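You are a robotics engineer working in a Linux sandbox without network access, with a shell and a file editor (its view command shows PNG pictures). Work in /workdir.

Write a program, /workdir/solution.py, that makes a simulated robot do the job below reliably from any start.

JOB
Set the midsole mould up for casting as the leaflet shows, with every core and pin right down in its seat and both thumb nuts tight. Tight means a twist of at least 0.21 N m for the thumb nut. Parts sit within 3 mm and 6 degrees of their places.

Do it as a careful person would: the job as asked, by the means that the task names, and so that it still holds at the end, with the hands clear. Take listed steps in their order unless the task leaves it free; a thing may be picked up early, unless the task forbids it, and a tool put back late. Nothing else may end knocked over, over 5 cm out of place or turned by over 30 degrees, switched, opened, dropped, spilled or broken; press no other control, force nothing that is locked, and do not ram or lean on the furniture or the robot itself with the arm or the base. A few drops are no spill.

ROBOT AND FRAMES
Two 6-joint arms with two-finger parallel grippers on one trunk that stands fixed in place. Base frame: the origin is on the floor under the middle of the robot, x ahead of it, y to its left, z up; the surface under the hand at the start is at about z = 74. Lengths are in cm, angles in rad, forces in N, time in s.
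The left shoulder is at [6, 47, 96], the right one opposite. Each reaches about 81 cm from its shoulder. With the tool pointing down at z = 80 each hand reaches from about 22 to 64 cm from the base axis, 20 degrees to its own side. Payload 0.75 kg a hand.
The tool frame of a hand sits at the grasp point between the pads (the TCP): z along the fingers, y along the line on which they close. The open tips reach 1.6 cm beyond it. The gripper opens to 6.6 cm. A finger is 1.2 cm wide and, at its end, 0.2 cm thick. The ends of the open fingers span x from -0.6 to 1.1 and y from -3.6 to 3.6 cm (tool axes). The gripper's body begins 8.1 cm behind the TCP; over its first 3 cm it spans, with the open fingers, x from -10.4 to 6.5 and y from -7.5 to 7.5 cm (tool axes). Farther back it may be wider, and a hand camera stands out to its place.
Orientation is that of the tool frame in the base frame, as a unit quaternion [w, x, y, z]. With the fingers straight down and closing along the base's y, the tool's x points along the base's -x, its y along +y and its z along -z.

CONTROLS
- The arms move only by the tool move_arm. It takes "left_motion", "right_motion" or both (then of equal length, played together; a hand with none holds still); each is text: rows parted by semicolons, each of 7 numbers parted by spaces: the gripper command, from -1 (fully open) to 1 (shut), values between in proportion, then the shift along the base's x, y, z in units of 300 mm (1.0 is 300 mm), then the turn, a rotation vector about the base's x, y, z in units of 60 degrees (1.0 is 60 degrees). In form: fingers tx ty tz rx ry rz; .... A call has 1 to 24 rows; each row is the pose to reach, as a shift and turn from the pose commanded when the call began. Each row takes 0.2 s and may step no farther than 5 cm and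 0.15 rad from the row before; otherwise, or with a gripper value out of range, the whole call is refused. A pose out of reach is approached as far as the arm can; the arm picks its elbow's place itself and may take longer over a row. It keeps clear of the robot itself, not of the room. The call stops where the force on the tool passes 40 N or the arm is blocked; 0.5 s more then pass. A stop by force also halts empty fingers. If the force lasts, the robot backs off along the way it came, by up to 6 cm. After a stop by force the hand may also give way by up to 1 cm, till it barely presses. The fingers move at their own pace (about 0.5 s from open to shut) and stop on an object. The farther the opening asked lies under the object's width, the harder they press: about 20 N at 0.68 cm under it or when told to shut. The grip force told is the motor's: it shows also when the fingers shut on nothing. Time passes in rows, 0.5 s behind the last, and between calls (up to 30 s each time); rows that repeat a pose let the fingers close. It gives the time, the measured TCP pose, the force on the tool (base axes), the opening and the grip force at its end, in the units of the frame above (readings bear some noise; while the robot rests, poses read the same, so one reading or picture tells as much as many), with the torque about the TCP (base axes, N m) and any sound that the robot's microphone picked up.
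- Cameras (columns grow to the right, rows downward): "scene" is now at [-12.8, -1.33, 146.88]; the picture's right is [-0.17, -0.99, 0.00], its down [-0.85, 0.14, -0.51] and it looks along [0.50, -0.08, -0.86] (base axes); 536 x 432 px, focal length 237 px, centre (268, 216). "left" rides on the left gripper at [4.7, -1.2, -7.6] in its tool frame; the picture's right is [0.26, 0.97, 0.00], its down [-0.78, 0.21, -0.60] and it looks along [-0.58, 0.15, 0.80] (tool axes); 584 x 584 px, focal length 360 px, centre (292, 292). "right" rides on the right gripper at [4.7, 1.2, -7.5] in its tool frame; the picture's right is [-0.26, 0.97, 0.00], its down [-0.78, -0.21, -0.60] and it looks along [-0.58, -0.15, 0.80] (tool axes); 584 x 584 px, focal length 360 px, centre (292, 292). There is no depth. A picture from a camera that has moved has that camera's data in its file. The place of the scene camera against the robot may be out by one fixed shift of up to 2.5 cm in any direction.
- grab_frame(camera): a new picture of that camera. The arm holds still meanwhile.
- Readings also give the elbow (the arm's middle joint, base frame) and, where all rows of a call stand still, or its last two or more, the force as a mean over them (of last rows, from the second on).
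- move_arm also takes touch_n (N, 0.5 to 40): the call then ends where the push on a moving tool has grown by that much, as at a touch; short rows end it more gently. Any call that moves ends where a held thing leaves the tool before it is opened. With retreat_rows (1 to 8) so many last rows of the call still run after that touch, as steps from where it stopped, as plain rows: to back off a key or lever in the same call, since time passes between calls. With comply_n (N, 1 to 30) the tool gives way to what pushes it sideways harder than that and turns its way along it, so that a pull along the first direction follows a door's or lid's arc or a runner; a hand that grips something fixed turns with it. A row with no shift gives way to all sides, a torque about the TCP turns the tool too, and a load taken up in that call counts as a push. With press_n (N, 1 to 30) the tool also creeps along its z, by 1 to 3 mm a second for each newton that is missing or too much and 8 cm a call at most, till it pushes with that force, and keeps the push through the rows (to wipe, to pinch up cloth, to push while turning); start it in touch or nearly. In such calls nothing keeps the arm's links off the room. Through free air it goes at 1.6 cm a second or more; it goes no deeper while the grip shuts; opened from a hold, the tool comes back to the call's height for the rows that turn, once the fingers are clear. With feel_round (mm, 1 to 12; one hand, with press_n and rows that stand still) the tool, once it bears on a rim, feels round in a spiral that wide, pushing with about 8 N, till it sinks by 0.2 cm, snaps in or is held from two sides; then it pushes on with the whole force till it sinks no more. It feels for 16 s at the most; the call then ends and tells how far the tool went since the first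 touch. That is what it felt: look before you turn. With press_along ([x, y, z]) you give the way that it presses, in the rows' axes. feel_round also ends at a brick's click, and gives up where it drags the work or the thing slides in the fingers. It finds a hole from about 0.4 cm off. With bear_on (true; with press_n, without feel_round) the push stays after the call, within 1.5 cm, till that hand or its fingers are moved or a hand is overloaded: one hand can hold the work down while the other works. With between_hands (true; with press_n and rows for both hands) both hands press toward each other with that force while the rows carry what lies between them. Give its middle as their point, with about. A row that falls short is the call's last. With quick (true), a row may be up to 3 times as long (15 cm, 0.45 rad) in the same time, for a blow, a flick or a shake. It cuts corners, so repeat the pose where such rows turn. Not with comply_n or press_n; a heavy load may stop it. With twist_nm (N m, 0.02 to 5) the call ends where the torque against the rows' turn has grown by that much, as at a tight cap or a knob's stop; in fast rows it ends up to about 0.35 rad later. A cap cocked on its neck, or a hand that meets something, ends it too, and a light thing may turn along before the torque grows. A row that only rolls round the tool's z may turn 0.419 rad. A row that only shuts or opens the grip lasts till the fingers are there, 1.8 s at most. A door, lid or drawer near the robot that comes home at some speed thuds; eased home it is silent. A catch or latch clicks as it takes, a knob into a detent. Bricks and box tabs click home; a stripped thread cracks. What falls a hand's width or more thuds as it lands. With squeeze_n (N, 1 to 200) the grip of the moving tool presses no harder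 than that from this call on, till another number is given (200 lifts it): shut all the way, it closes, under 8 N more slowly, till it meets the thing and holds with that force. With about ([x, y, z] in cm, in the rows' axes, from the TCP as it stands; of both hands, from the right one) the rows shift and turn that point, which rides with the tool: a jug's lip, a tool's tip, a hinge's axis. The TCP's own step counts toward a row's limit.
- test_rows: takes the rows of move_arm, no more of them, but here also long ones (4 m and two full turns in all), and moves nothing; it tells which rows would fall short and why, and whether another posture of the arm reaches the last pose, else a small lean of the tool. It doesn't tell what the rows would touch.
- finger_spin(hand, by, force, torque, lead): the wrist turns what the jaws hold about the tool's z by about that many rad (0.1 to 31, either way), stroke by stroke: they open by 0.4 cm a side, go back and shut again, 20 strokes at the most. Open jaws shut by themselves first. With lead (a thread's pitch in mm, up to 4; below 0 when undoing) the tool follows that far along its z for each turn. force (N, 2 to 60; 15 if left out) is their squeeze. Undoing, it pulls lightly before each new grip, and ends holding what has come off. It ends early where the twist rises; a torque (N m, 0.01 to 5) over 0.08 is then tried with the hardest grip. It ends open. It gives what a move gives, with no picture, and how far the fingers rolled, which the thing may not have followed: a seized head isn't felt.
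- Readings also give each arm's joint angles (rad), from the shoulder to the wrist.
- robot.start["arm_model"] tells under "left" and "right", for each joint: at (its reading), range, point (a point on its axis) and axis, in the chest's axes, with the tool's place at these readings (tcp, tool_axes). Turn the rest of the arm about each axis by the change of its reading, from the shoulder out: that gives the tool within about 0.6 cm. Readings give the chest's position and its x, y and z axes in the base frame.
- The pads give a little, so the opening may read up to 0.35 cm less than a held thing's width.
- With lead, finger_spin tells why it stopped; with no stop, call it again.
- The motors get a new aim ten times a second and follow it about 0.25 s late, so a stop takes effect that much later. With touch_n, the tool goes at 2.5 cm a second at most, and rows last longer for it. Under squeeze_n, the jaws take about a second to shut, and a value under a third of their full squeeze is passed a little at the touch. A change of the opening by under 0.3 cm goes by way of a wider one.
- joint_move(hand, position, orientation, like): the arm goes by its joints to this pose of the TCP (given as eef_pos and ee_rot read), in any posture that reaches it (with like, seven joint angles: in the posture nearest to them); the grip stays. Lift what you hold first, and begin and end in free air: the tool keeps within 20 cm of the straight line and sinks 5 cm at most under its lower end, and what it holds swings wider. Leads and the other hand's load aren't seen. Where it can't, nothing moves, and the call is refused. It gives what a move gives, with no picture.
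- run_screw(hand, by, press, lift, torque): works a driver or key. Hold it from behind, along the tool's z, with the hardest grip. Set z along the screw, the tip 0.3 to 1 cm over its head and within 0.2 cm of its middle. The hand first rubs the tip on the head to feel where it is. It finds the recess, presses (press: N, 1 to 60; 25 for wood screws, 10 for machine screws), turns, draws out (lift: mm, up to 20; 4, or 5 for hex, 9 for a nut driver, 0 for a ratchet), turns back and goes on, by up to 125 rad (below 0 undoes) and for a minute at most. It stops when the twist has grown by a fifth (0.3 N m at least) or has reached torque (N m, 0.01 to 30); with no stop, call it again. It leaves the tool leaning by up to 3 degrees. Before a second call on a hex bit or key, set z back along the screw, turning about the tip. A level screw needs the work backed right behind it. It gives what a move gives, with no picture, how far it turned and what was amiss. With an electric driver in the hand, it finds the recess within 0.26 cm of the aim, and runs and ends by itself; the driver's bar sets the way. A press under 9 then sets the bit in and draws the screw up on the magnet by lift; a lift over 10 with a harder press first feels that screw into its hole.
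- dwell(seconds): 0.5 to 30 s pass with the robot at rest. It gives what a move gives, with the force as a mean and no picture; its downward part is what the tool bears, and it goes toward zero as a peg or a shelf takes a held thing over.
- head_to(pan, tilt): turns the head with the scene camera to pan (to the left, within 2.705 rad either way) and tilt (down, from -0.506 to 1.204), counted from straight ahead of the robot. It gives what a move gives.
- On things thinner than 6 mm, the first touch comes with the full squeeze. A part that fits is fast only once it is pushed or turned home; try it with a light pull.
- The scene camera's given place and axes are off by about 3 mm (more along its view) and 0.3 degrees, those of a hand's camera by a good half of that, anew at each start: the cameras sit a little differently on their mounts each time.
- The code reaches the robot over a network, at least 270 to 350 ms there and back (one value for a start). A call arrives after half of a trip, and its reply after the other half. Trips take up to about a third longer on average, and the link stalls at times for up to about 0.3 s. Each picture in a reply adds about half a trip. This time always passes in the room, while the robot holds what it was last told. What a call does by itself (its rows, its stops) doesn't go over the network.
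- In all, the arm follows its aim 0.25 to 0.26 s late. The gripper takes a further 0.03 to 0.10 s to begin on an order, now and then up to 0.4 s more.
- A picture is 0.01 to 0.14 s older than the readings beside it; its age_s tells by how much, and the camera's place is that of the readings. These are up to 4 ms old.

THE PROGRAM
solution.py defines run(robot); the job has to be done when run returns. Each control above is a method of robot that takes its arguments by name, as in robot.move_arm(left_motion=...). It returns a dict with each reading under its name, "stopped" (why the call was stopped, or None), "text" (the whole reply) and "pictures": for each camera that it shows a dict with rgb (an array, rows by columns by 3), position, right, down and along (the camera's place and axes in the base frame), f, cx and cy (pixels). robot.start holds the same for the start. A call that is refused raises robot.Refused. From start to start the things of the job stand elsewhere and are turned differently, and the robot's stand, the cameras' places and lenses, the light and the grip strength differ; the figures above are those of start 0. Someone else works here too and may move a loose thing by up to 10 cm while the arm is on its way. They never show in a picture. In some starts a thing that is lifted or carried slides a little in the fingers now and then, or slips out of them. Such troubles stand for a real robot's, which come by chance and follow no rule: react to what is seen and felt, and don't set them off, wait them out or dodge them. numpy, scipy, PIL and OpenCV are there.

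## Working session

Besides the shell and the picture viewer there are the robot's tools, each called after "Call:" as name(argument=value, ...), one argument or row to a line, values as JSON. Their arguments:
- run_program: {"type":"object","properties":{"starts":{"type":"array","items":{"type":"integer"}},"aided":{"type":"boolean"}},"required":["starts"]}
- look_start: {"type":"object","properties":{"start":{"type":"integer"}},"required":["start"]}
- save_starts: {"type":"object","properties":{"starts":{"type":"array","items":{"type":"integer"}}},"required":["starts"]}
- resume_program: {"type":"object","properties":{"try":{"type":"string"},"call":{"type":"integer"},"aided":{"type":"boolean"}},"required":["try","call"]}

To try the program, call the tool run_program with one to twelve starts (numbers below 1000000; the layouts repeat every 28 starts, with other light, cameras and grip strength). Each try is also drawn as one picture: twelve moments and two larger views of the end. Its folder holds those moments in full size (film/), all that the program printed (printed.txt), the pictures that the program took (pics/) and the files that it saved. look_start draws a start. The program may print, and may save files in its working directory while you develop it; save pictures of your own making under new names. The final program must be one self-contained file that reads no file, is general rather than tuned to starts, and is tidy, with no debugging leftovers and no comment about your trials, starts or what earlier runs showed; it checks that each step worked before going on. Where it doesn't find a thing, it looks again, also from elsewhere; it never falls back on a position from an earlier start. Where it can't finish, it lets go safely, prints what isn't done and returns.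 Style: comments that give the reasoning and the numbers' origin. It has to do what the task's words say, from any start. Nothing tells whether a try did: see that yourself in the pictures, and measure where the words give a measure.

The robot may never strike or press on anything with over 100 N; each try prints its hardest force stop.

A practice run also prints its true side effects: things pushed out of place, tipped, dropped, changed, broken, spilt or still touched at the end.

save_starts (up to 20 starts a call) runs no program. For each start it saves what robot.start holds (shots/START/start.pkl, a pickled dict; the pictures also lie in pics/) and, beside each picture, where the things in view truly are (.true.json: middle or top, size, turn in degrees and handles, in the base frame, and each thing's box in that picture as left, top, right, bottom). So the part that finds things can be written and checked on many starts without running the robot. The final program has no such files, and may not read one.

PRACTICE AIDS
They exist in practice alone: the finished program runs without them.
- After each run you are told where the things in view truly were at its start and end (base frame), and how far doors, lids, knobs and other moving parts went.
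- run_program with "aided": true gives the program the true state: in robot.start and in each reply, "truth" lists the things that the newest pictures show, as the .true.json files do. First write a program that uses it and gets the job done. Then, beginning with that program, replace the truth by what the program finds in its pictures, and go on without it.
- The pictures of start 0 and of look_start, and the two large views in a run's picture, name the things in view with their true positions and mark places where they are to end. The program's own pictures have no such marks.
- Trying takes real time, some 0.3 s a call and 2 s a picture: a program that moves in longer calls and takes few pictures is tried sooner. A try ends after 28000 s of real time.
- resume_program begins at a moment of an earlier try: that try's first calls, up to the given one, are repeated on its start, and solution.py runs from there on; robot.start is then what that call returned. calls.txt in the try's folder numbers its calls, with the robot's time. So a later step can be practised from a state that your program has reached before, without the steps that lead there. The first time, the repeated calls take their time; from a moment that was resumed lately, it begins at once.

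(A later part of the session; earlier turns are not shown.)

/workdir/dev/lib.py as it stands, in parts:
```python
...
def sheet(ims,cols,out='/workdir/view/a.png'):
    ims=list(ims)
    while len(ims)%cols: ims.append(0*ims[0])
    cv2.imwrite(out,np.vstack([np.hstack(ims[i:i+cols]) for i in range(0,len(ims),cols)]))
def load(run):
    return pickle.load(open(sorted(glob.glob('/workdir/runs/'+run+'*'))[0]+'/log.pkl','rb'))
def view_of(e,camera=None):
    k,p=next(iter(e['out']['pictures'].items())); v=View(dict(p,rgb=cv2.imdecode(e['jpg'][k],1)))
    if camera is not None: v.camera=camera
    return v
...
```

```bash
cd /workdir; ls runs/028_start21; grep -n "SETBACK" runs/028_*/trace.txt | cut -c1-170
```

```text
calls.txt
film
film.png
log.pkl
pics
printed.txt
solution.py
trace.txt
runs/028_start20/trace.txt:663: 766  1819 SETBACK in insert : the core pin doesn't go in
runs/028_start21/trace.txt:684: 760     0 SETBACK in take : the core pin isn't where it was
runs/028_start21/trace.txt:700: 774     0 SETBACK in take : the core pin isn't where it was
runs/028_start21/trace.txt:716: 788     0 SETBACK in take : the core pin isn't where it was
runs/028_start21/trace.txt:732: 802     0 SETBACK in take : the core pin isn't where it was
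runs/028_start21/trace.txt:748: 816     0 SETBACK in take : the core pin isn't where it was
runs/028_start21/trace.txt:764: 830     0 SETBACK in take : the core pin isn't where it was
runs/028_start21/trace.txt:780: 844     0 SETBACK in take : the core pin isn't where it was
runs/028_start21/trace.txt:796: 858     0 SETBACK in take : the core pin isn't where it was
runs/028_start21/trace.txt:812: 872     0 SETBACK in take : the core pin isn't where it was
runs/028_start21/trace.txt:828: 886     0 SETBACK in take : the core pin isn't where it was
runs/028_start26/trace.txt:58:  42     0 SETBACK in study : the ball core isn't where it was
runs/028_start27/trace.txt:204: 155     0 SETBACK in follow : the way leads out of reach
runs/028_start27/trace.txt:240: 187     0 SETBACK in take : the guide pin isn't where it was
runs/028_start27/trace.txt:278: 218   530 SETBACK in take : the fingers didn't close on the guide pin
runs/028_start7/trace.txt:455: 511  1104 SETBACK in take : the fingers didn't close on the thumb nut
runs/028_start8/trace.txt:651: 788  1807 SETBACK in send : stopped in row 4 (right hand): the held thing left the tool; the commanded pose is now the measured one
```

View /workdir/runs/028_start21/film.png

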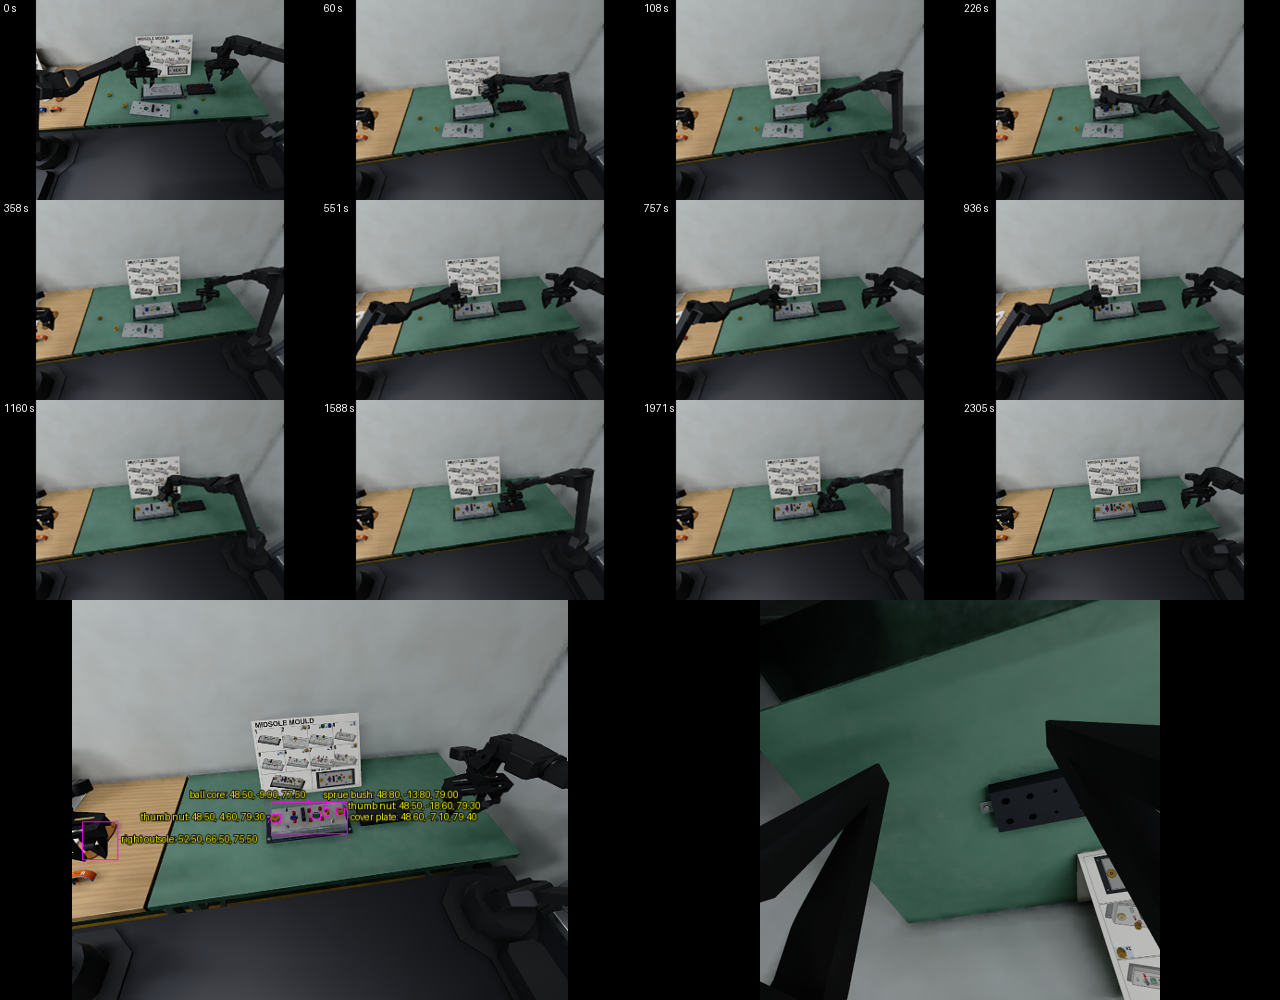

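```bash
cd /workdir; sed -n 664,702p runs/028_start21/trace.txt | cut -c1-210; echo ...; sed -n 826,880p runs/028_start21/trace.txt | cut -c1-210
```

```text
 745  1663    push [-0.3  0.2  2. ] goal z 76.48 F [-2.9 -1.9  0.9] w 1.15 TRUE [46.1, -7.7, 78.5] y-21 t1
 746  1665    push [0.1 0.3 1.8] goal z 76.23 F [3.8 4.1 6.9] w 1.15 TRUE [46.1, -7.7, 78.2] y-21 t1
 746  1665   sink core pin True 8
 746  1665  inserted
 749     0    learn r mould 0.81/79 innov [ 0.7 -0.3 -0.2] rest [ 0.7 -0.3 -0.2]
 749     0    height core pin -0.3 0.83/25 yaw 157.6 TRUE [46.1, -7.7, 78.2] y-21 t0
 749     0  views of [ 43.  -22.3  75. ] (17, [(0.8, 0.0)])
 751     0    learn r mould 0.95/113 innov [ 0.7 -1.4  0.6] rest [ 0.7 -1.3  0.5]
 751     0    gone something red [ 43.  -22.3  74. ]
 751     0    new something red [ 43.  -22.5  74. ] yaw 0 lean 0 
 751     0  views of [ 43.  -22.5  75. ] (14, [(0.7, -0.9), (0.3, 0.0), (0.7, 0.9)])
 753     0    learn r mould 0.84/31 innov [ 0.8 -1.1  0.4] rest [ 0.7 -1.   0.4]
 755     0    learn r mould 0.93/79 innov [ 1.1 -0.5  0.2] rest [ 1.  -0.5  0.3]
 757     0    learn r mould 0.94/134 innov [ 0.8 -0.5  0.6] rest [ 0.8 -0.5  0.6]
 757     0    make_out something red [ 43.  -22.5  75. ] views [753, 755, 757]
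 757     0    gone something red [ 43.  -22.5  74. ]
 757     0    new core pin [ 42.1 -19.8  74.6] yaw 22 lean 90 TRUE [42.3, -22.6, 75.0] y30 t104
 757     0 TAKE core pin right cost 9.6 tilt-0.52 az-1.19 st0.2 | tilt1.05 az-0.39 st0.8 tip [0. 0. 3.] 
 760     0    measure core pin False 0.45/23 moved [0. 0. 0.] at [ 42.1 -19.8  74.6] yaw -73.7+-2.9 TRUE [42.3, -22.6, 75.0] y30 t104
 760     0    new something red [ 43.2 -22.5  74. ] yaw 0 lean 0 
 760     0 SETBACK in take : the core pin isn't where it was
 760     0  recover
 762  1712  views of [ 43.2 -22.5  75. ] (17, [(0.8, 0.0)])
 765     0    learn r mould 0.94/110 innov [ 0.5 -1.1  0.3] rest [ 0.4 -1.1  0.3]
 765     0    gone something red [ 43.2 -22.5  74. ]
 765     0    new something red [ 43.  -22.5  74. ] yaw 0 lean 0 
 765     0  views of [ 43.  -22.5  75. ] (14, [(0.7, -0.9), (0.3, 0.0), (0.7, 0.9)])
 767     0    learn r mould 0.80/28 innov [ 0.5 -0.9  0.5] rest [ 0.5 -0.8  0.4]
 769     0    learn r mould 0.90/80 innov [ 0.8 -0.5  0.1] rest [ 0.8 -0.5  0.1]
 771     0    learn r mould 0.96/134 innov [ 0.7 -0.5  0.5] rest [ 0.7 -0.5  0.5]
 771     0    make_out something red [ 43.  -22.5  75. ] views [767, 769, 771]
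 771     0    gone something red [ 43.  -22.5  74. ]
 771     0    new core pin [ 42.1 -19.8  74.6] yaw 21 lean 90 TRUE [42.3, -22.6, 75.0] y30 t104
 771     0 TAKE core pin right cost 9.4 tilt-0.52 az-1.20 st0.2 | tilt1.05 az-0.39 st0.8 tip [0. 0. 3.] 
 774     0    measure core pin False 0.42/21 moved [0. 0. 0.] at [ 42.1 -19.8  74.6] yaw -69.6+-2.9 TRUE [42.3, -22.6, 75.0] y30 t104
 774     0    new something red [ 43.2 -22.5  74. ] yaw 0 lean 0 
 774     0 SETBACK in take : the core pin isn't where it was
 774     0  recover
 776  1755  views of [ 43.2 -22.5  75. ] (17, [(0.8, 0.0)])
...
 886     0    measure core pin False 0.47/23 moved [0. 0. 0.] at [ 42.1 -19.8  74.6] yaw -173.2+-2.9 TRUE [42.3, -22.6, 75.0] y30 t104
 886     0    new something red [ 43.2 -22.4  74. ] yaw 0 lean 0 
 886     0 SETBACK in take : the core pin isn't where it was
 886     0  recover
 888  2111  views of [ 43.2 -22.4  75. ] (17, [(0.8, 0.0)])
 891     0    learn r mould 0.90/104 innov [ 0.1 -0.9  0. ] rest [ 0.1 -0.8  0. ]
 891     0    gone something red [ 43.2 -22.4  74. ]
 891     0    new something red [ 43.  -22.5  74. ] yaw 0 lean 0 
 891     0  views of [ 43.  -22.5  75. ] (14, [(0.7, -0.9), (0.3, 0.0), (0.7, 0.9)])
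 893     0    learn r mould 0.84/29 innov [ 0.5 -0.3  0.2] rest [ 0.5 -0.3  0.2]
 895     0    learn r mould 0.93/76 innov [ 0.4 -0.2  0.2] rest [ 0.4 -0.2  0.2]
 897     0    learn r mould 0.95/130 innov [ 0.3 -0.4  0.5] rest [ 0.3 -0.3  0.5]
 897     0    make_out something red [ 43.  -22.5  75. ] views [893, 895, 897]
 897     0    gone something red [ 43.  -22.5  74. ]
 897     0    new core pin [ 42.1 -19.8  74.6] yaw 21 lean 90 TRUE [42.3, -22.6, 75.0] y30 t104
 897     0 TAKE core pin right cost 9.7 tilt-0.52 az-1.20 st0.2 | tilt1.05 az-0.39 st0.8 tip [0. 0. 3.] 
 900     0    measure core pin True 0.51/25 moved [-0.7 -1.   0. ] at [ 42.  -19.9  74.6] yaw -88.8+-2.9 TRUE [42.3, -22.6, 75.0] y30 t104
 901  2153    settle [ 0.6 -0.7  0.2] -> [ 0.6 -0.7  0.2] 0 F [-4.  -0.1  3.3]
 902  2155    shut 1.15 33.2
 904     0    load 0.72/39 SLID vs grip [-2.7  0.   2.1] lean 86.9 yaw -82.4 TRUE [42.4, -22.6, 77.1] y22 t104
 904     0  insert at [ 4.7 -2.3 -1.3]
 907     0    learn r mould 0.70/67 innov [ 0.2 -0.7 -0. ] rest [ 0.1 -0.6 -0. ]
 907     0    load 0.84/47 SLID vs grip [ 3.2  0.2 -6. ] lean 7.6 yaw -22.0 TRUE [45.9, -11.8, 81.7] y67 t17
 909     0    learn r mould 0.71/64 innov [-0.1 -1.  -0.4] rest [-0.1 -0.9 -0.4]
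 909     0    load 0.82/48  vs grip [ 0.   0.1 -0.1] lean 0.3 yaw -22.3 TRUE [46.2, -11.6, 81.8] y67 t10
 914  2178    settle [-0.2  1.8  0.6] -> [ 1.   0.8 -1.2] 4 F [-1.6 -5.5  1.5]
 914  2178   mouth at 78.57 floor 76.42 give [0.39 0.12 1.  ] reach 124
 915  2180    push [0.3 0.9 1.7] goal z 78.32 F [-1.1 -1.   6.6] w 1.15 TRUE [46.0, -11.7, 80.3] y68 t9
 916  2184    circle [1.5 1.5 2.9] goal z 78.19 F [-1.1 -1.1  1.1] w 1.15 TRUE [46.1, -11.6, 80.3] y69 t9
 917  2189    circle [1.1 1.2 2.7] goal z 78.17 F [-5.3 -6.8  6.9] w 1.15 TRUE [46.0, -11.6, 80.3] y69 t10
 918  2193    circle [1.5 0.7 3. ] goal z 78.14 F [ 4.4  4.5 -1.2] w 1.12 TRUE [46.1, -11.7, 80.3] y69 t11
 919  2198    circle [1.6 0.7 2.9] goal z 78.14 F [ 2.7  4.4 -1.9] w 1.12 TRUE [46.1, -11.6, 80.3] y69 t12
 919  2198   sink core pin False 5
 921     0    learn r mould 0.87/80 innov [-0.1 -0.6 -0.1] rest [-0.1 -0.6 -0.1]
 921     0    load 0.88/49  vs grip [-0.2 -0.2 -0.4] lean 2.2 yaw -20.7 TRUE [45.9, -11.8, 81.2] y70 t12
 923     0    learn r mould 0.79/73 innov [-0.  -0.8 -0.1] rest [-0.  -0.7 -0.1]
 923     0    load 0.84/49  vs grip [-0.2 -0.1 -0.3] lean 0.3 yaw -20.9 TRUE [46.1, -11.6, 81.7] y69 t13
 924  2204    settle [ 0.6 -0.3 -1. ] -> [ 0.6 -0.3 -1. ] 0 F [0.3 0.6 2.2]
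 924  2204   mouth at 78.59 floor 76.44 give [0.39 0.13 1.  ] reach 122
 925  2206    push [0.8 1.1 1.4] goal z 78.34 F [-1.4 -5.   3.4] w 1.15 TRUE [46.0, -11.6, 80.3] y70 t13
 926  2210    circle [0.5 0.5 2.9] goal z 78.19 F [ 1.3  3.3 -0.2] w 1.15 TRUE [46.0, -11.7, 80.3] y70 t13
 927  2214    circle [1.1 1.8 2.8] goal z 78.18 F [-2.7 -4.   3.9] w 1.15 TRUE [46.0, -11.6, 80.3] y69 t13
 928  2219    circle [ 1.  -0.1  3.3] goal z 78.16 F [ 3.6  5.3 -3. ] w 1.15 TRUE [46.0, -11.8, 80.3] y69 t13
 929  2223    circle [ 1.6 -0.2  3.5] goal z 78.16 F [ 2.1  5.8 -4.4] w 1.12 TRUE [46.1, -11.8, 80.3] y69 t13
 929  2223   sink core pin False 5
 931     0    learn r mould 0.88/83 innov [ 0.  -0.7  0.1] rest [-0.  -0.6  0.1]
 931     0    load 0.88/52  vs grip [-0.2 -0.1 -0.2] lean 1.9 yaw -21.1 TRUE [46.0, -11.8, 81.5] y69 t13
 933     0    learn r mould 0.82/78 innov [-0.1 -0.7 -0.1] rest [-0.1 -0.7 -0.1]
 933     0    load 0.91/53 SLID vs grip [ 2.   0.3 -4. ] lean 6.2 yaw -21.1 TRUE [46.0, -11.8, 81.7] y69 t13
 935     0    learn r mould 0.80/69 innov [ 0.  -0.7 -0.3] rest [ 0.  -0.7 -0.3]
 935     0    load 0.90/53  vs grip [ 0.1 -0.   0. ] lean 0.4 yaw -21.1 TRUE [46.3, -11.6, 81.7] y69 t6
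 938  2235    settle [-1.8 -1.6 -1.7] -> [-0.5  0.3 -0.4] 2 F [ 2.1  5.4 -5.2]
 938  2235   mouth at 78.57 floor 76.42 give [0.34 0.13 1.  ] reach 124
 939  2238    push [ 0.9 -0.3 -0.6] goal z 78.32 F [-1.7 -4.8  3.1] w 1.12 TRUE [46.3, -11.9, 80.2] y69 t6
 940  2240    push [ 1.2 -0.3  0.2] goal z 77.81 F [-2.2 -4.7  3.5] w 1.15 TRUE [46.3, -11.9, 79.7] y70 t6
```

```bash
cd /workdir; sed -n 192,330p runs/028_start27/trace.txt | grep -v "learn" | cut -c1-210
```

```text
 144   346   sink guide pin True 7
 144   346  inserted
 147     0    height guide pin 0.3 0.82/57 yaw 135.0 TRUE [52.4, 0.8, 78.2] y-125 t0
 147     0 TAKE guide pin right cost 0.2 tilt0.26 az0.39 st0.0 | tilt0.26 az0.98 st0.1 tip [0.2 0.  2.5] 
 149     0    measure guide pin True 0.92/61 moved [-0.1  0.5  0.2] at [ 51.  -40.7  74.8] yaw 20.9+-17.2 TRUE [51.2, -39.8, 77.0] y-90 t0
 152   364    settle [-0.9  0.8  1.9] -> [ 0.2  0.5 -0.5] 2 F [-5.4 -0.4  1.5]
 153   366    shut 1.04 32.8
 155     0    load 0.73/48 SLID vs grip [-1.3  0.2  9. ] lean 7.2 yaw 20.6 TRUE [51.2, -39.9, 79.0] y-81 t3
 155     0  insert at [-7.8 -3.9 -1.8]
 155     0 SETBACK in follow : the way leads out of reach
 155     0  recover
 156   372  lay
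 158     0    load 0.74/50  vs grip [ 0.1  0.1 -0.1] lean 0.2 yaw 33.6 TRUE [36.2, -25.1, 77.5] y-68 t7
 159   381    push [2.1 2.1 5.4] goal z 73.65 F [-1.4 -1.4 12. ] w 1.04 TRUE [36.3, -24.8, 76.2] y-69 t11
 161   385 TAKE guide pin right cost 0.3 tilt0.26 az0.78 st0.1 | tilt0.26 az0.98 st0.1 tip [0.2 0.  2.5] 
 163     0    measure guide pin True 0.90/61 moved [0.2 0.1 0.3] at [ 46.5 -44.5  74.8] yaw 44.0+-17.2 TRUE [46.8, -43.6, 77.0] y-90 t0
 165   395    settle [-0.1 -0.5 -1.5] -> [ 0.1 -0.  -1. ] 1 F [-4.9 -0.3  0.9]
 166   396    shut 1.04 32.4
 168     0    load 0.93/61  vs grip [-0.2 -0.1 -0.5] lean 1.7 yaw 43.9 TRUE [46.7, -43.8, 80.3] y-90 t2
 168     0  insert at [-7.8 -3.9 -1.8]
 171     0    load 0.75/51  vs grip [-0.3 -0.1 -0.3] lean 1.0 yaw 56.3 TRUE [44.4, 0.5, 80.8] y-78 t1
 174   414    settle [-0.2 -2.5 -1.2] -> [-0.4  0.4 -0.7] 2 F [ 0.7  2.2 -0.3]
 174   414   mouth at 77.75 floor 75.95 give [0.35 0.42 1.  ] reach 147
 175   417    push [1.6 2.1 2. ] goal z 77.50 F [2.6 2.3 1.7] w 1.04 TRUE [44.6, 1.0, 80.0] y-77 t1
 176   421    circle [2.1 1.9 2. ] goal z 77.40 F [4.9 5.6 0. ] w 1.04 TRUE [44.6, 0.9, 79.9] y-77 t1
 177   425    circle [1.  2.5 2. ] goal z 77.31 F [ 3.9  3.4 -0.1] w 1.04 TRUE [44.5, 0.9, 79.8] y-77 t1
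 178   430    circle [ 1.3  0.6 -2. ] goal z 77.20 F [ 7.9  8.4 -4.9] w 1.04 TRUE [44.6, 0.7, 79.3] y-77 t1
 179   432    push [1.9 1.3 2.3] goal z 76.55 F [ 7.9  8.6 -2.1] w 1.04 TRUE [44.6, 0.8, 79.1] y-77 t1
 180   434    push [ 1.6  0.5 -0.8] goal z 76.34 F [ 8.9  9.6 -2.9] w 1.04 TRUE [44.5, 0.7, 78.6] y-76 t1
 181   436    push [2.  1.5 2.7] goal z 75.81 F [ 6.6  7.8 -1.1] w 1.04 TRUE [44.6, 0.8, 78.4] y-76 t1
 182   438    push [2.1 1.6 2.8] goal z 75.63 F [ 7.   7.9 -0.3] w 1.04 TRUE [44.6, 0.8, 78.2] y-77 t2
 182   438   sink guide pin True 8
 182   438  inserted
 185     0    height guide pin 0.8 0.82/53 yaw 148.5 TRUE [44.6, 0.8, 78.2] y-77 t0
 185     0 TAKE guide pin right cost 0.1 tilt0.17 az1.18 st0.1 | tilt0.17 az0.79 st0.0 tip [0.1 0.  2.5] 
 187     0    measure guide pin False 0.32/23 moved [0. 0. 0.] at [ 36.2 -25.6  74. ] yaw 67.5+-5.7 TRUE [38.0, -23.5, 74.6] y-54 t90
 187     0    gone something red [ 46.1 -25.1  74. ]
 187     0    gone something brass [66.2 17.3 74. ]
 187     0    new something red [ 46.4 -25.2  74. ] yaw 0 lean 0 
 187     0    new something brass [66.4 17.9 74. ] yaw 0 lean 0 
 187     0 SETBACK in take : the guide pin isn't where it was
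 187     0  recover
 189   453  views of [ 36.2 -25.6  76.2] (14, [(0.7, -0.9), (0.3, 0.0), (0.7, 0.9)])
 195     0    make_out guide pin [ 36.2 -25.6  76.2] views [191, 193, 195]
 195     0    gone guide pin [ 36.2 -25.6  74. ]
 195     0  views of [ 35.6 -27.   75. ] (21, [(0.4, 0.0)])
 197     0    gone something red [ 46.4 -25.2  74. ]
 197     0    new something red [ 46.3 -25.1  74. ] yaw 0 lean 0 
 197     0    new guide pin [ 41.3 -19.6  75.6] yaw 7 lean 98 
 197     0  views of [ 41.5 -21.8  75.3] (14, [(0.7, -0.9), (0.3, 0.0), (0.7, 0.9)])
 203     0    make_out guide pin [ 41.5 -21.8  75.3] views [199, 201, 203]
 203     0    gone guide pin [ 41.3 -19.6  75.6]
 203     0  views of [ 35.6 -33.4  75. ] (21, [(0.4, 0.0)])
 205     0    gone something red [ 46.3 -25.1  74. ]
 205     0    new something red [ 46.3 -25.1  74. ] yaw 0 lean 0 
 205     0    new guide pin [ 43.9 -33.6  75.3] yaw 3 lean 93 
 205     0  views of [ 44.  -35.8  75.2] (14, [(0.7, -0.9), (0.3, 0.0), (0.7, 0.9)])
 211     0    make_out guide pin [ 44.  -35.8  75.2] views [207, 209, 211]
 211     0    gone guide pin [ 43.9 -33.6  75.3]
 211     0    new guide pin [ 43.8 -37.7  76.2] yaw 0 lean 88 TRUE [38.0, -23.5, 74.6] y-54 t90
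 211     0 TAKE guide pin right cost 6.2 tilt-0.34 az1.56 st0.5 | tilt1.05 az-0.79 st0.7 tip [0.2 0.  3.2] 
 213     0    measure guide pin True 0.50/32 moved [-4.2 -3.9 -0.1] at [ 43.3 -38.1  76.2] yaw 3.1+-2.9 TRUE [38.0, -23.5, 74.6] y-54 t90
 213     0    gone something red [ 46.3 -25.1  74. ]
 213     0    new something red [ 46.3 -25.2  74. ] yaw 0 lean 0 
 215   524    settle [ 1.  -0.5 -0.1] -> [-0.9  0.4 -0.7] 1 F [ 0.  -0.2 -3.3]
 216   526    shut 0.0 24.3
 218   530 SETBACK in take : the fingers didn't close on the guide pin
 218   530  recover
 220   534  views of [ 43.3 -35.9  76.3] (14, [(0.7, -0.9), (0.3, 0.0), (0.7, 0.9)])
 226     0    make_out guide pin [ 43.3 -35.9  76.3] views [222, 224, 226]
 226     0    gone guide pin [ 43.3 -38.1  76.2]
 226     0  overview
 229     0    gone something brass [44.8 15.1 74. ]
 229     0    gone something brass [66.4 17.9 74. ]
 229     0    new something brass [46.2 16.4 74. ] yaw 0 lean 0 
 229     0    new something brass [68.1 17.9 74. ] yaw 0 lean 0 
 229     0  views of [54.8 -7.8 75. ] (21, [(0.4, 0.0)])
 231     0    gone something brass [46.2 16.4 74. ]
 231     0    new something brass [46.  15.1 74. ] yaw 0 lean 0 
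 231     0  views of [ 54.8 -14.2  75. ] (21, [(0.4, 0.0)])
 233     0    gone something red [ 46.3 -25.2  74. ]
 233     0    gone something brass [46.  15.1 74. ]
 233     0    new something red [ 46.2 -25.3  74. ] yaw 0 lean 0 
 233     0    new something brass [46.7 15.3 74. ] yaw 0 lean 0 
 233     0    new guide pin [ 54.5 -19.3  74.7] yaw -2 lean 91 
 233     0  views of [ 54.4 -21.5  74.7] (14, [(0.7, -0.9), (0.3, 0.0), (0.7, 0.9)])
 239     0    make_out guide pin [ 54.4 -21.5  74.7] views [235, 237, 239]
 239     0    gone guide pin [ 54.5 -19.3  74.7]
 239     0  views of [ 51.6 -30.2  77.4] (21, [(0.4, 0.0)])
 241     0    gone something red [ 46.2 -25.3  74. ]
 241     0    new something red [ 46.3 -25.2  74. ] yaw 0 lean 0 
 241     0    new guide pin [ 51.8 -31.7  77.6] yaw 179 lean 92 
 241     0  views of [ 51.8 -29.5  77.6] (14, [(0.7, -0.9), (0.3, 0.0), (0.7, 0.9)])
 247     0    make_out guide pin [ 51.8 -29.5  77.6] views [243, 245, 247]
 247     0    gone guide pin [ 51.8 -31.7  77.6]
 247     0  views of [ 64.4 -30.2  75. ] (21, [(0.4, 0.0)])
 249     0  views of [ 54.8 -39.8  75. ] (21, [(0.4, 0.0)])
 251     0    gone something red [ 46.3 -25.2  74. ]
 251     0    new something red [ 46.5 -25.5  74. ] yaw 0 lean 0 
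 251     0  views of [70.8 17.8 75. ] (21, [(0.4, 0.0)])
 252   624  calibrate
 255     0    mount True [-0.9  1.8 -1.3]
 259     0  views of [70.8 17.8 75. ] (21, [(0.4, 0.0)])
```

```bash
cd /workdir; sed -n 330,420p runs/028_start27/trace.txt | grep -v "learn\|something" | cut -c1-190; cat dev/v1.py
```

```text
 259     0  views of [70.8 17.8 75. ] (21, [(0.4, 0.0)])
 261     0    new thumb nut [67.  18.1 74. ] yaw -0 lean 0 TRUE [67.5, 18.6, 74.7] y-151 t0
 261     0  views of [48.4 -7.8 78. ] (21, [(0.4, 0.0)])
 263     0    new guide pin [ 53.6 -16.9  78.8] yaw 7 lean 97 
 263     0  views of [ 53.8 -19.1  78.5] (14, [(0.7, -0.9), (0.3, 0.0), (0.7, 0.9)])
 271     0    make_out guide pin [ 53.8 -19.1  78.5] views [267, 269, 271]
 271     0    gone guide pin [ 53.6 -16.9  78.8]
 271     0  views of [48.4 -4.6 78. ] (21, [(0.4, 0.0)])
 273     0  views of [54.8 -7.8 75. ] (21, [(0.4, 0.0)])
 275     0    new guide pin [44.3  3.6 78.2] yaw 87 lean 86 
 275     0  views of [46.5  3.5 78.4] (14, [(0.7, -0.9), (0.3, 0.0), (0.7, 0.9)])
 283     0    make_out guide pin [46.5  3.5 78.4] views [277, 281, 283]
 283     0    gone guide pin [44.3  3.6 78.2]
 283     0  views of [ 54.8 -14.2  75. ] (21, [(0.4, 0.0)])
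 287     0    new guide pin [ 53.7 -23.7  72.6] yaw -1 lean 10 
 287     0  views of [ 53.6 -23.3  74.7] (14, [(0.7, -0.9), (0.3, 0.0), (0.7, 0.9)])
 293     0    make_out guide pin [ 53.6 -23.3  74.7] views [289, 291, 293]
 293     0    gone guide pin [ 53.7 -23.7  72.6]
 293     0  views of [38.8 -7.8 75.8] (21, [(0.4, 0.0)])
 295     0    new guide pin [41.7  6.7 75.4] yaw 2 lean 95 
 295     0  views of [41.8  4.5 75.2] (14, [(0.7, -0.9), (0.3, 0.0), (0.7, 0.9)])
 304     0    make_out guide pin [41.8  4.5 75.2] views [297, 302, 304]
 304     0    gone guide pin [41.7  6.7 75.4]
 304     0  views of [ 45.2 -17.4  78.8] (21, [(0.4, 0.0)])
 308     0    new guide pin [ 36.2 -26.   74.2] yaw 127 lean 89 
 308     0  views of [ 37.9 -24.7  74.2] (14, [(0.7, -0.9), (0.3, 0.0), (0.7, 0.9)])
 314     0    make_out guide pin [ 37.9 -24.7  74.2] views [310, 312, 314]
 314     0    gone guide pin [ 36.2 -26.   74.2]
 314     0    new guide pin [ 39.6 -23.1  74.6] yaw 126 lean 90 TRUE [38.0, -23.5, 74.6] y-54 t90
 314     0 TAKE guide pin right cost 4.1 tilt0.10 az2.20 st0.2 | tilt0.20 az-0.00 st0.2 tip [0.  0.  2.2] RELAY [ 33. -23.]
 316     0    measure guide pin True 0.55/48 moved [ 0.3 -1.8 -0.1] at [ 39.6 -23.3  74.6] yaw -53.7+-2.9 TRUE [38.0, -23.5, 74.6] y-54 t90
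 320   835    settle [-1.4 -1.2 -0.7] -> [ 0.2  0.  -0.7] 3 F [ 2.9  2.9 -2.2]
 321   837    shut 4.28 32.7
 323     0    load 0.94/67 SLID vs grip [-0.4 -0.1  0. ] lean 88.9 yaw -53.8 TRUE [38.1, -23.7, 76.8] y-53 t91
 323     0  lay
 326     0    load 0.96/68  vs grip [-0.1  0.  -0.5] lean 91.6 yaw -179.8 TRUE [33.3, -20.4, 76.2] y179 t88
 328     0    load 0.92/64  vs grip [-0.1  0.  -0.4] lean 89.4 yaw -179.8 TRUE [33.3, -20.0, 76.6] y-179 t91
 329   856    push [ 0.4 -0.4  2.6] goal z 74.25 F [-0.6  0.  13. ] w 4.28 TRUE [33.3, -20.1, 74.6] y-180 t91
 331   860 TAKE guide pin right cost 6.1 tilt-0.52 az1.57 st0.0 | tilt1.05 az-0.79 st0.7 tip [0.  0.  3.3] 
 333     0    measure guide pin True 0.94/83 moved [-0.8  0.2 -0.4] at [ 33.  -23.2  74.6] yaw 100.2+-5.7 TRUE [33.3, -20.1, 74.6] y-180 t90
 334   869    settle [ 0.3 -0.9 -1.5] -> [ 0.3 -0.9 -1.5] 0 F [-3.6 -5.5  2.4]
 335   871    shut 1.04 33.1
 337     0    load 0.54/43  vs grip [-0.6  0.1 -0.1] lean 90.3 yaw -145.5 TRUE [33.2, -20.2, 76.7] y-180 t90
 337     0  insert at [ 8.2 -3.9 -1.8]
 340     0    load 0.81/49  vs grip [-0.5 -0.  -0.1] lean 0.5 yaw -45.7 TRUE [44.4, -15.4, 81.4] y60 t180
 341   888    settle [-0.7  0.1 -0.7] -> [-0.7  0.1 -0.7] 0 F [-3.6 -5.7  2.3]
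 341   888   mouth at 77.80 floor 76.00 give [ 0.38 -0.    1.  ] reach 127
 342   890    push [-0.2 -0.6 -0.1] goal z 77.55 F [-3.7 -6.9  2.4] w 1.04 TRUE [44.5, -15.3, 79.8] y60 t180
 343   892    push [0.4 0.5 0.5] goal z 77.09 F [-3.9 -6.1  1.3] w 1.04 TRUE [44.6, -15.2, 79.4] y60 t180
 344   893    push [1.  0.4 1.6] goal z 76.68 F [-0.3  2.8 -0.1] w 1.04 TRUE [44.6, -15.2, 79.1] y60 t179
 345   895    push [0.4 0.2 0.1] goal z 76.39 F [0.  1.1 1.3] w 1.04 TRUE [44.6, -15.2, 78.7] y60 t179
 346   897    push [ 0.4 -0.2 -0.2] goal z 75.95 F [-3.7 -6.2  2.9] w 1.04 TRUE [44.6, -15.2, 78.2] y60 t179
 346   897   sink guide pin True 5
 346   897  inserted
"""v1.py RUN n n n..: zooms with the kept fits"""
exec(open('/workdir/dev/lib.py').read())
L=load(sys.argv[1]); K={k.name:k for k in COLOURED+[GUIDE,PLATE]}; ims=[]
for n in map(int,sys.argv[2:]):
    e=L[n]; v=view_of(e,np.eye(4)); 
    if 'depth' in e: v.hand=v.depth=e['depth'].astype(np.float32)
    fits=e.get('fits',[]); sh=lambda w: mould_edges if w=='mould' else rack_edges if w=='rack' else K[w].edges
    im=overlay(v,[(sh(w),T) for w,T in fits],sc=1); im=cv2.resize(im,(400,400),interpolation=cv2.INTER_AREA)
    small=[(w,T) for w,T in fits if w in K and w!='cover plate']
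    z=overlay(v,[(sh(w),T) for w,T in small[-1:]],crop=400,sc=2) if small else 0*im
    if z.shape[0]!=400: z=0*im
    cv2.putText(im,str(n),(3,14),0,0.5,(0,255,255)); ims.append(np.vstack([im,z]))
sheet(ims,min(len(ims),5))
```

```bash
cd /workdir; cat > /tmp/v.py <<'EOF'
exec(open('/workdir/dev/lib.py').read())
L=load('028_start27'); ims=[]
for n in (187,191,193,195,197,205):
    v=view_of(L[n]); im=np.uint8(255*(v.rgb[...,::-1]/255)**0.7)[::-1,::-1].copy(); im=cv2.resize(im,(480,480)); cv2.putText(im,str(n),(5,20),0,0.7,(0,255,255),2); ims.append(im)
sheet(ims,3)
EOF
python3 /tmp/v.py
```

```text
(no output)
```

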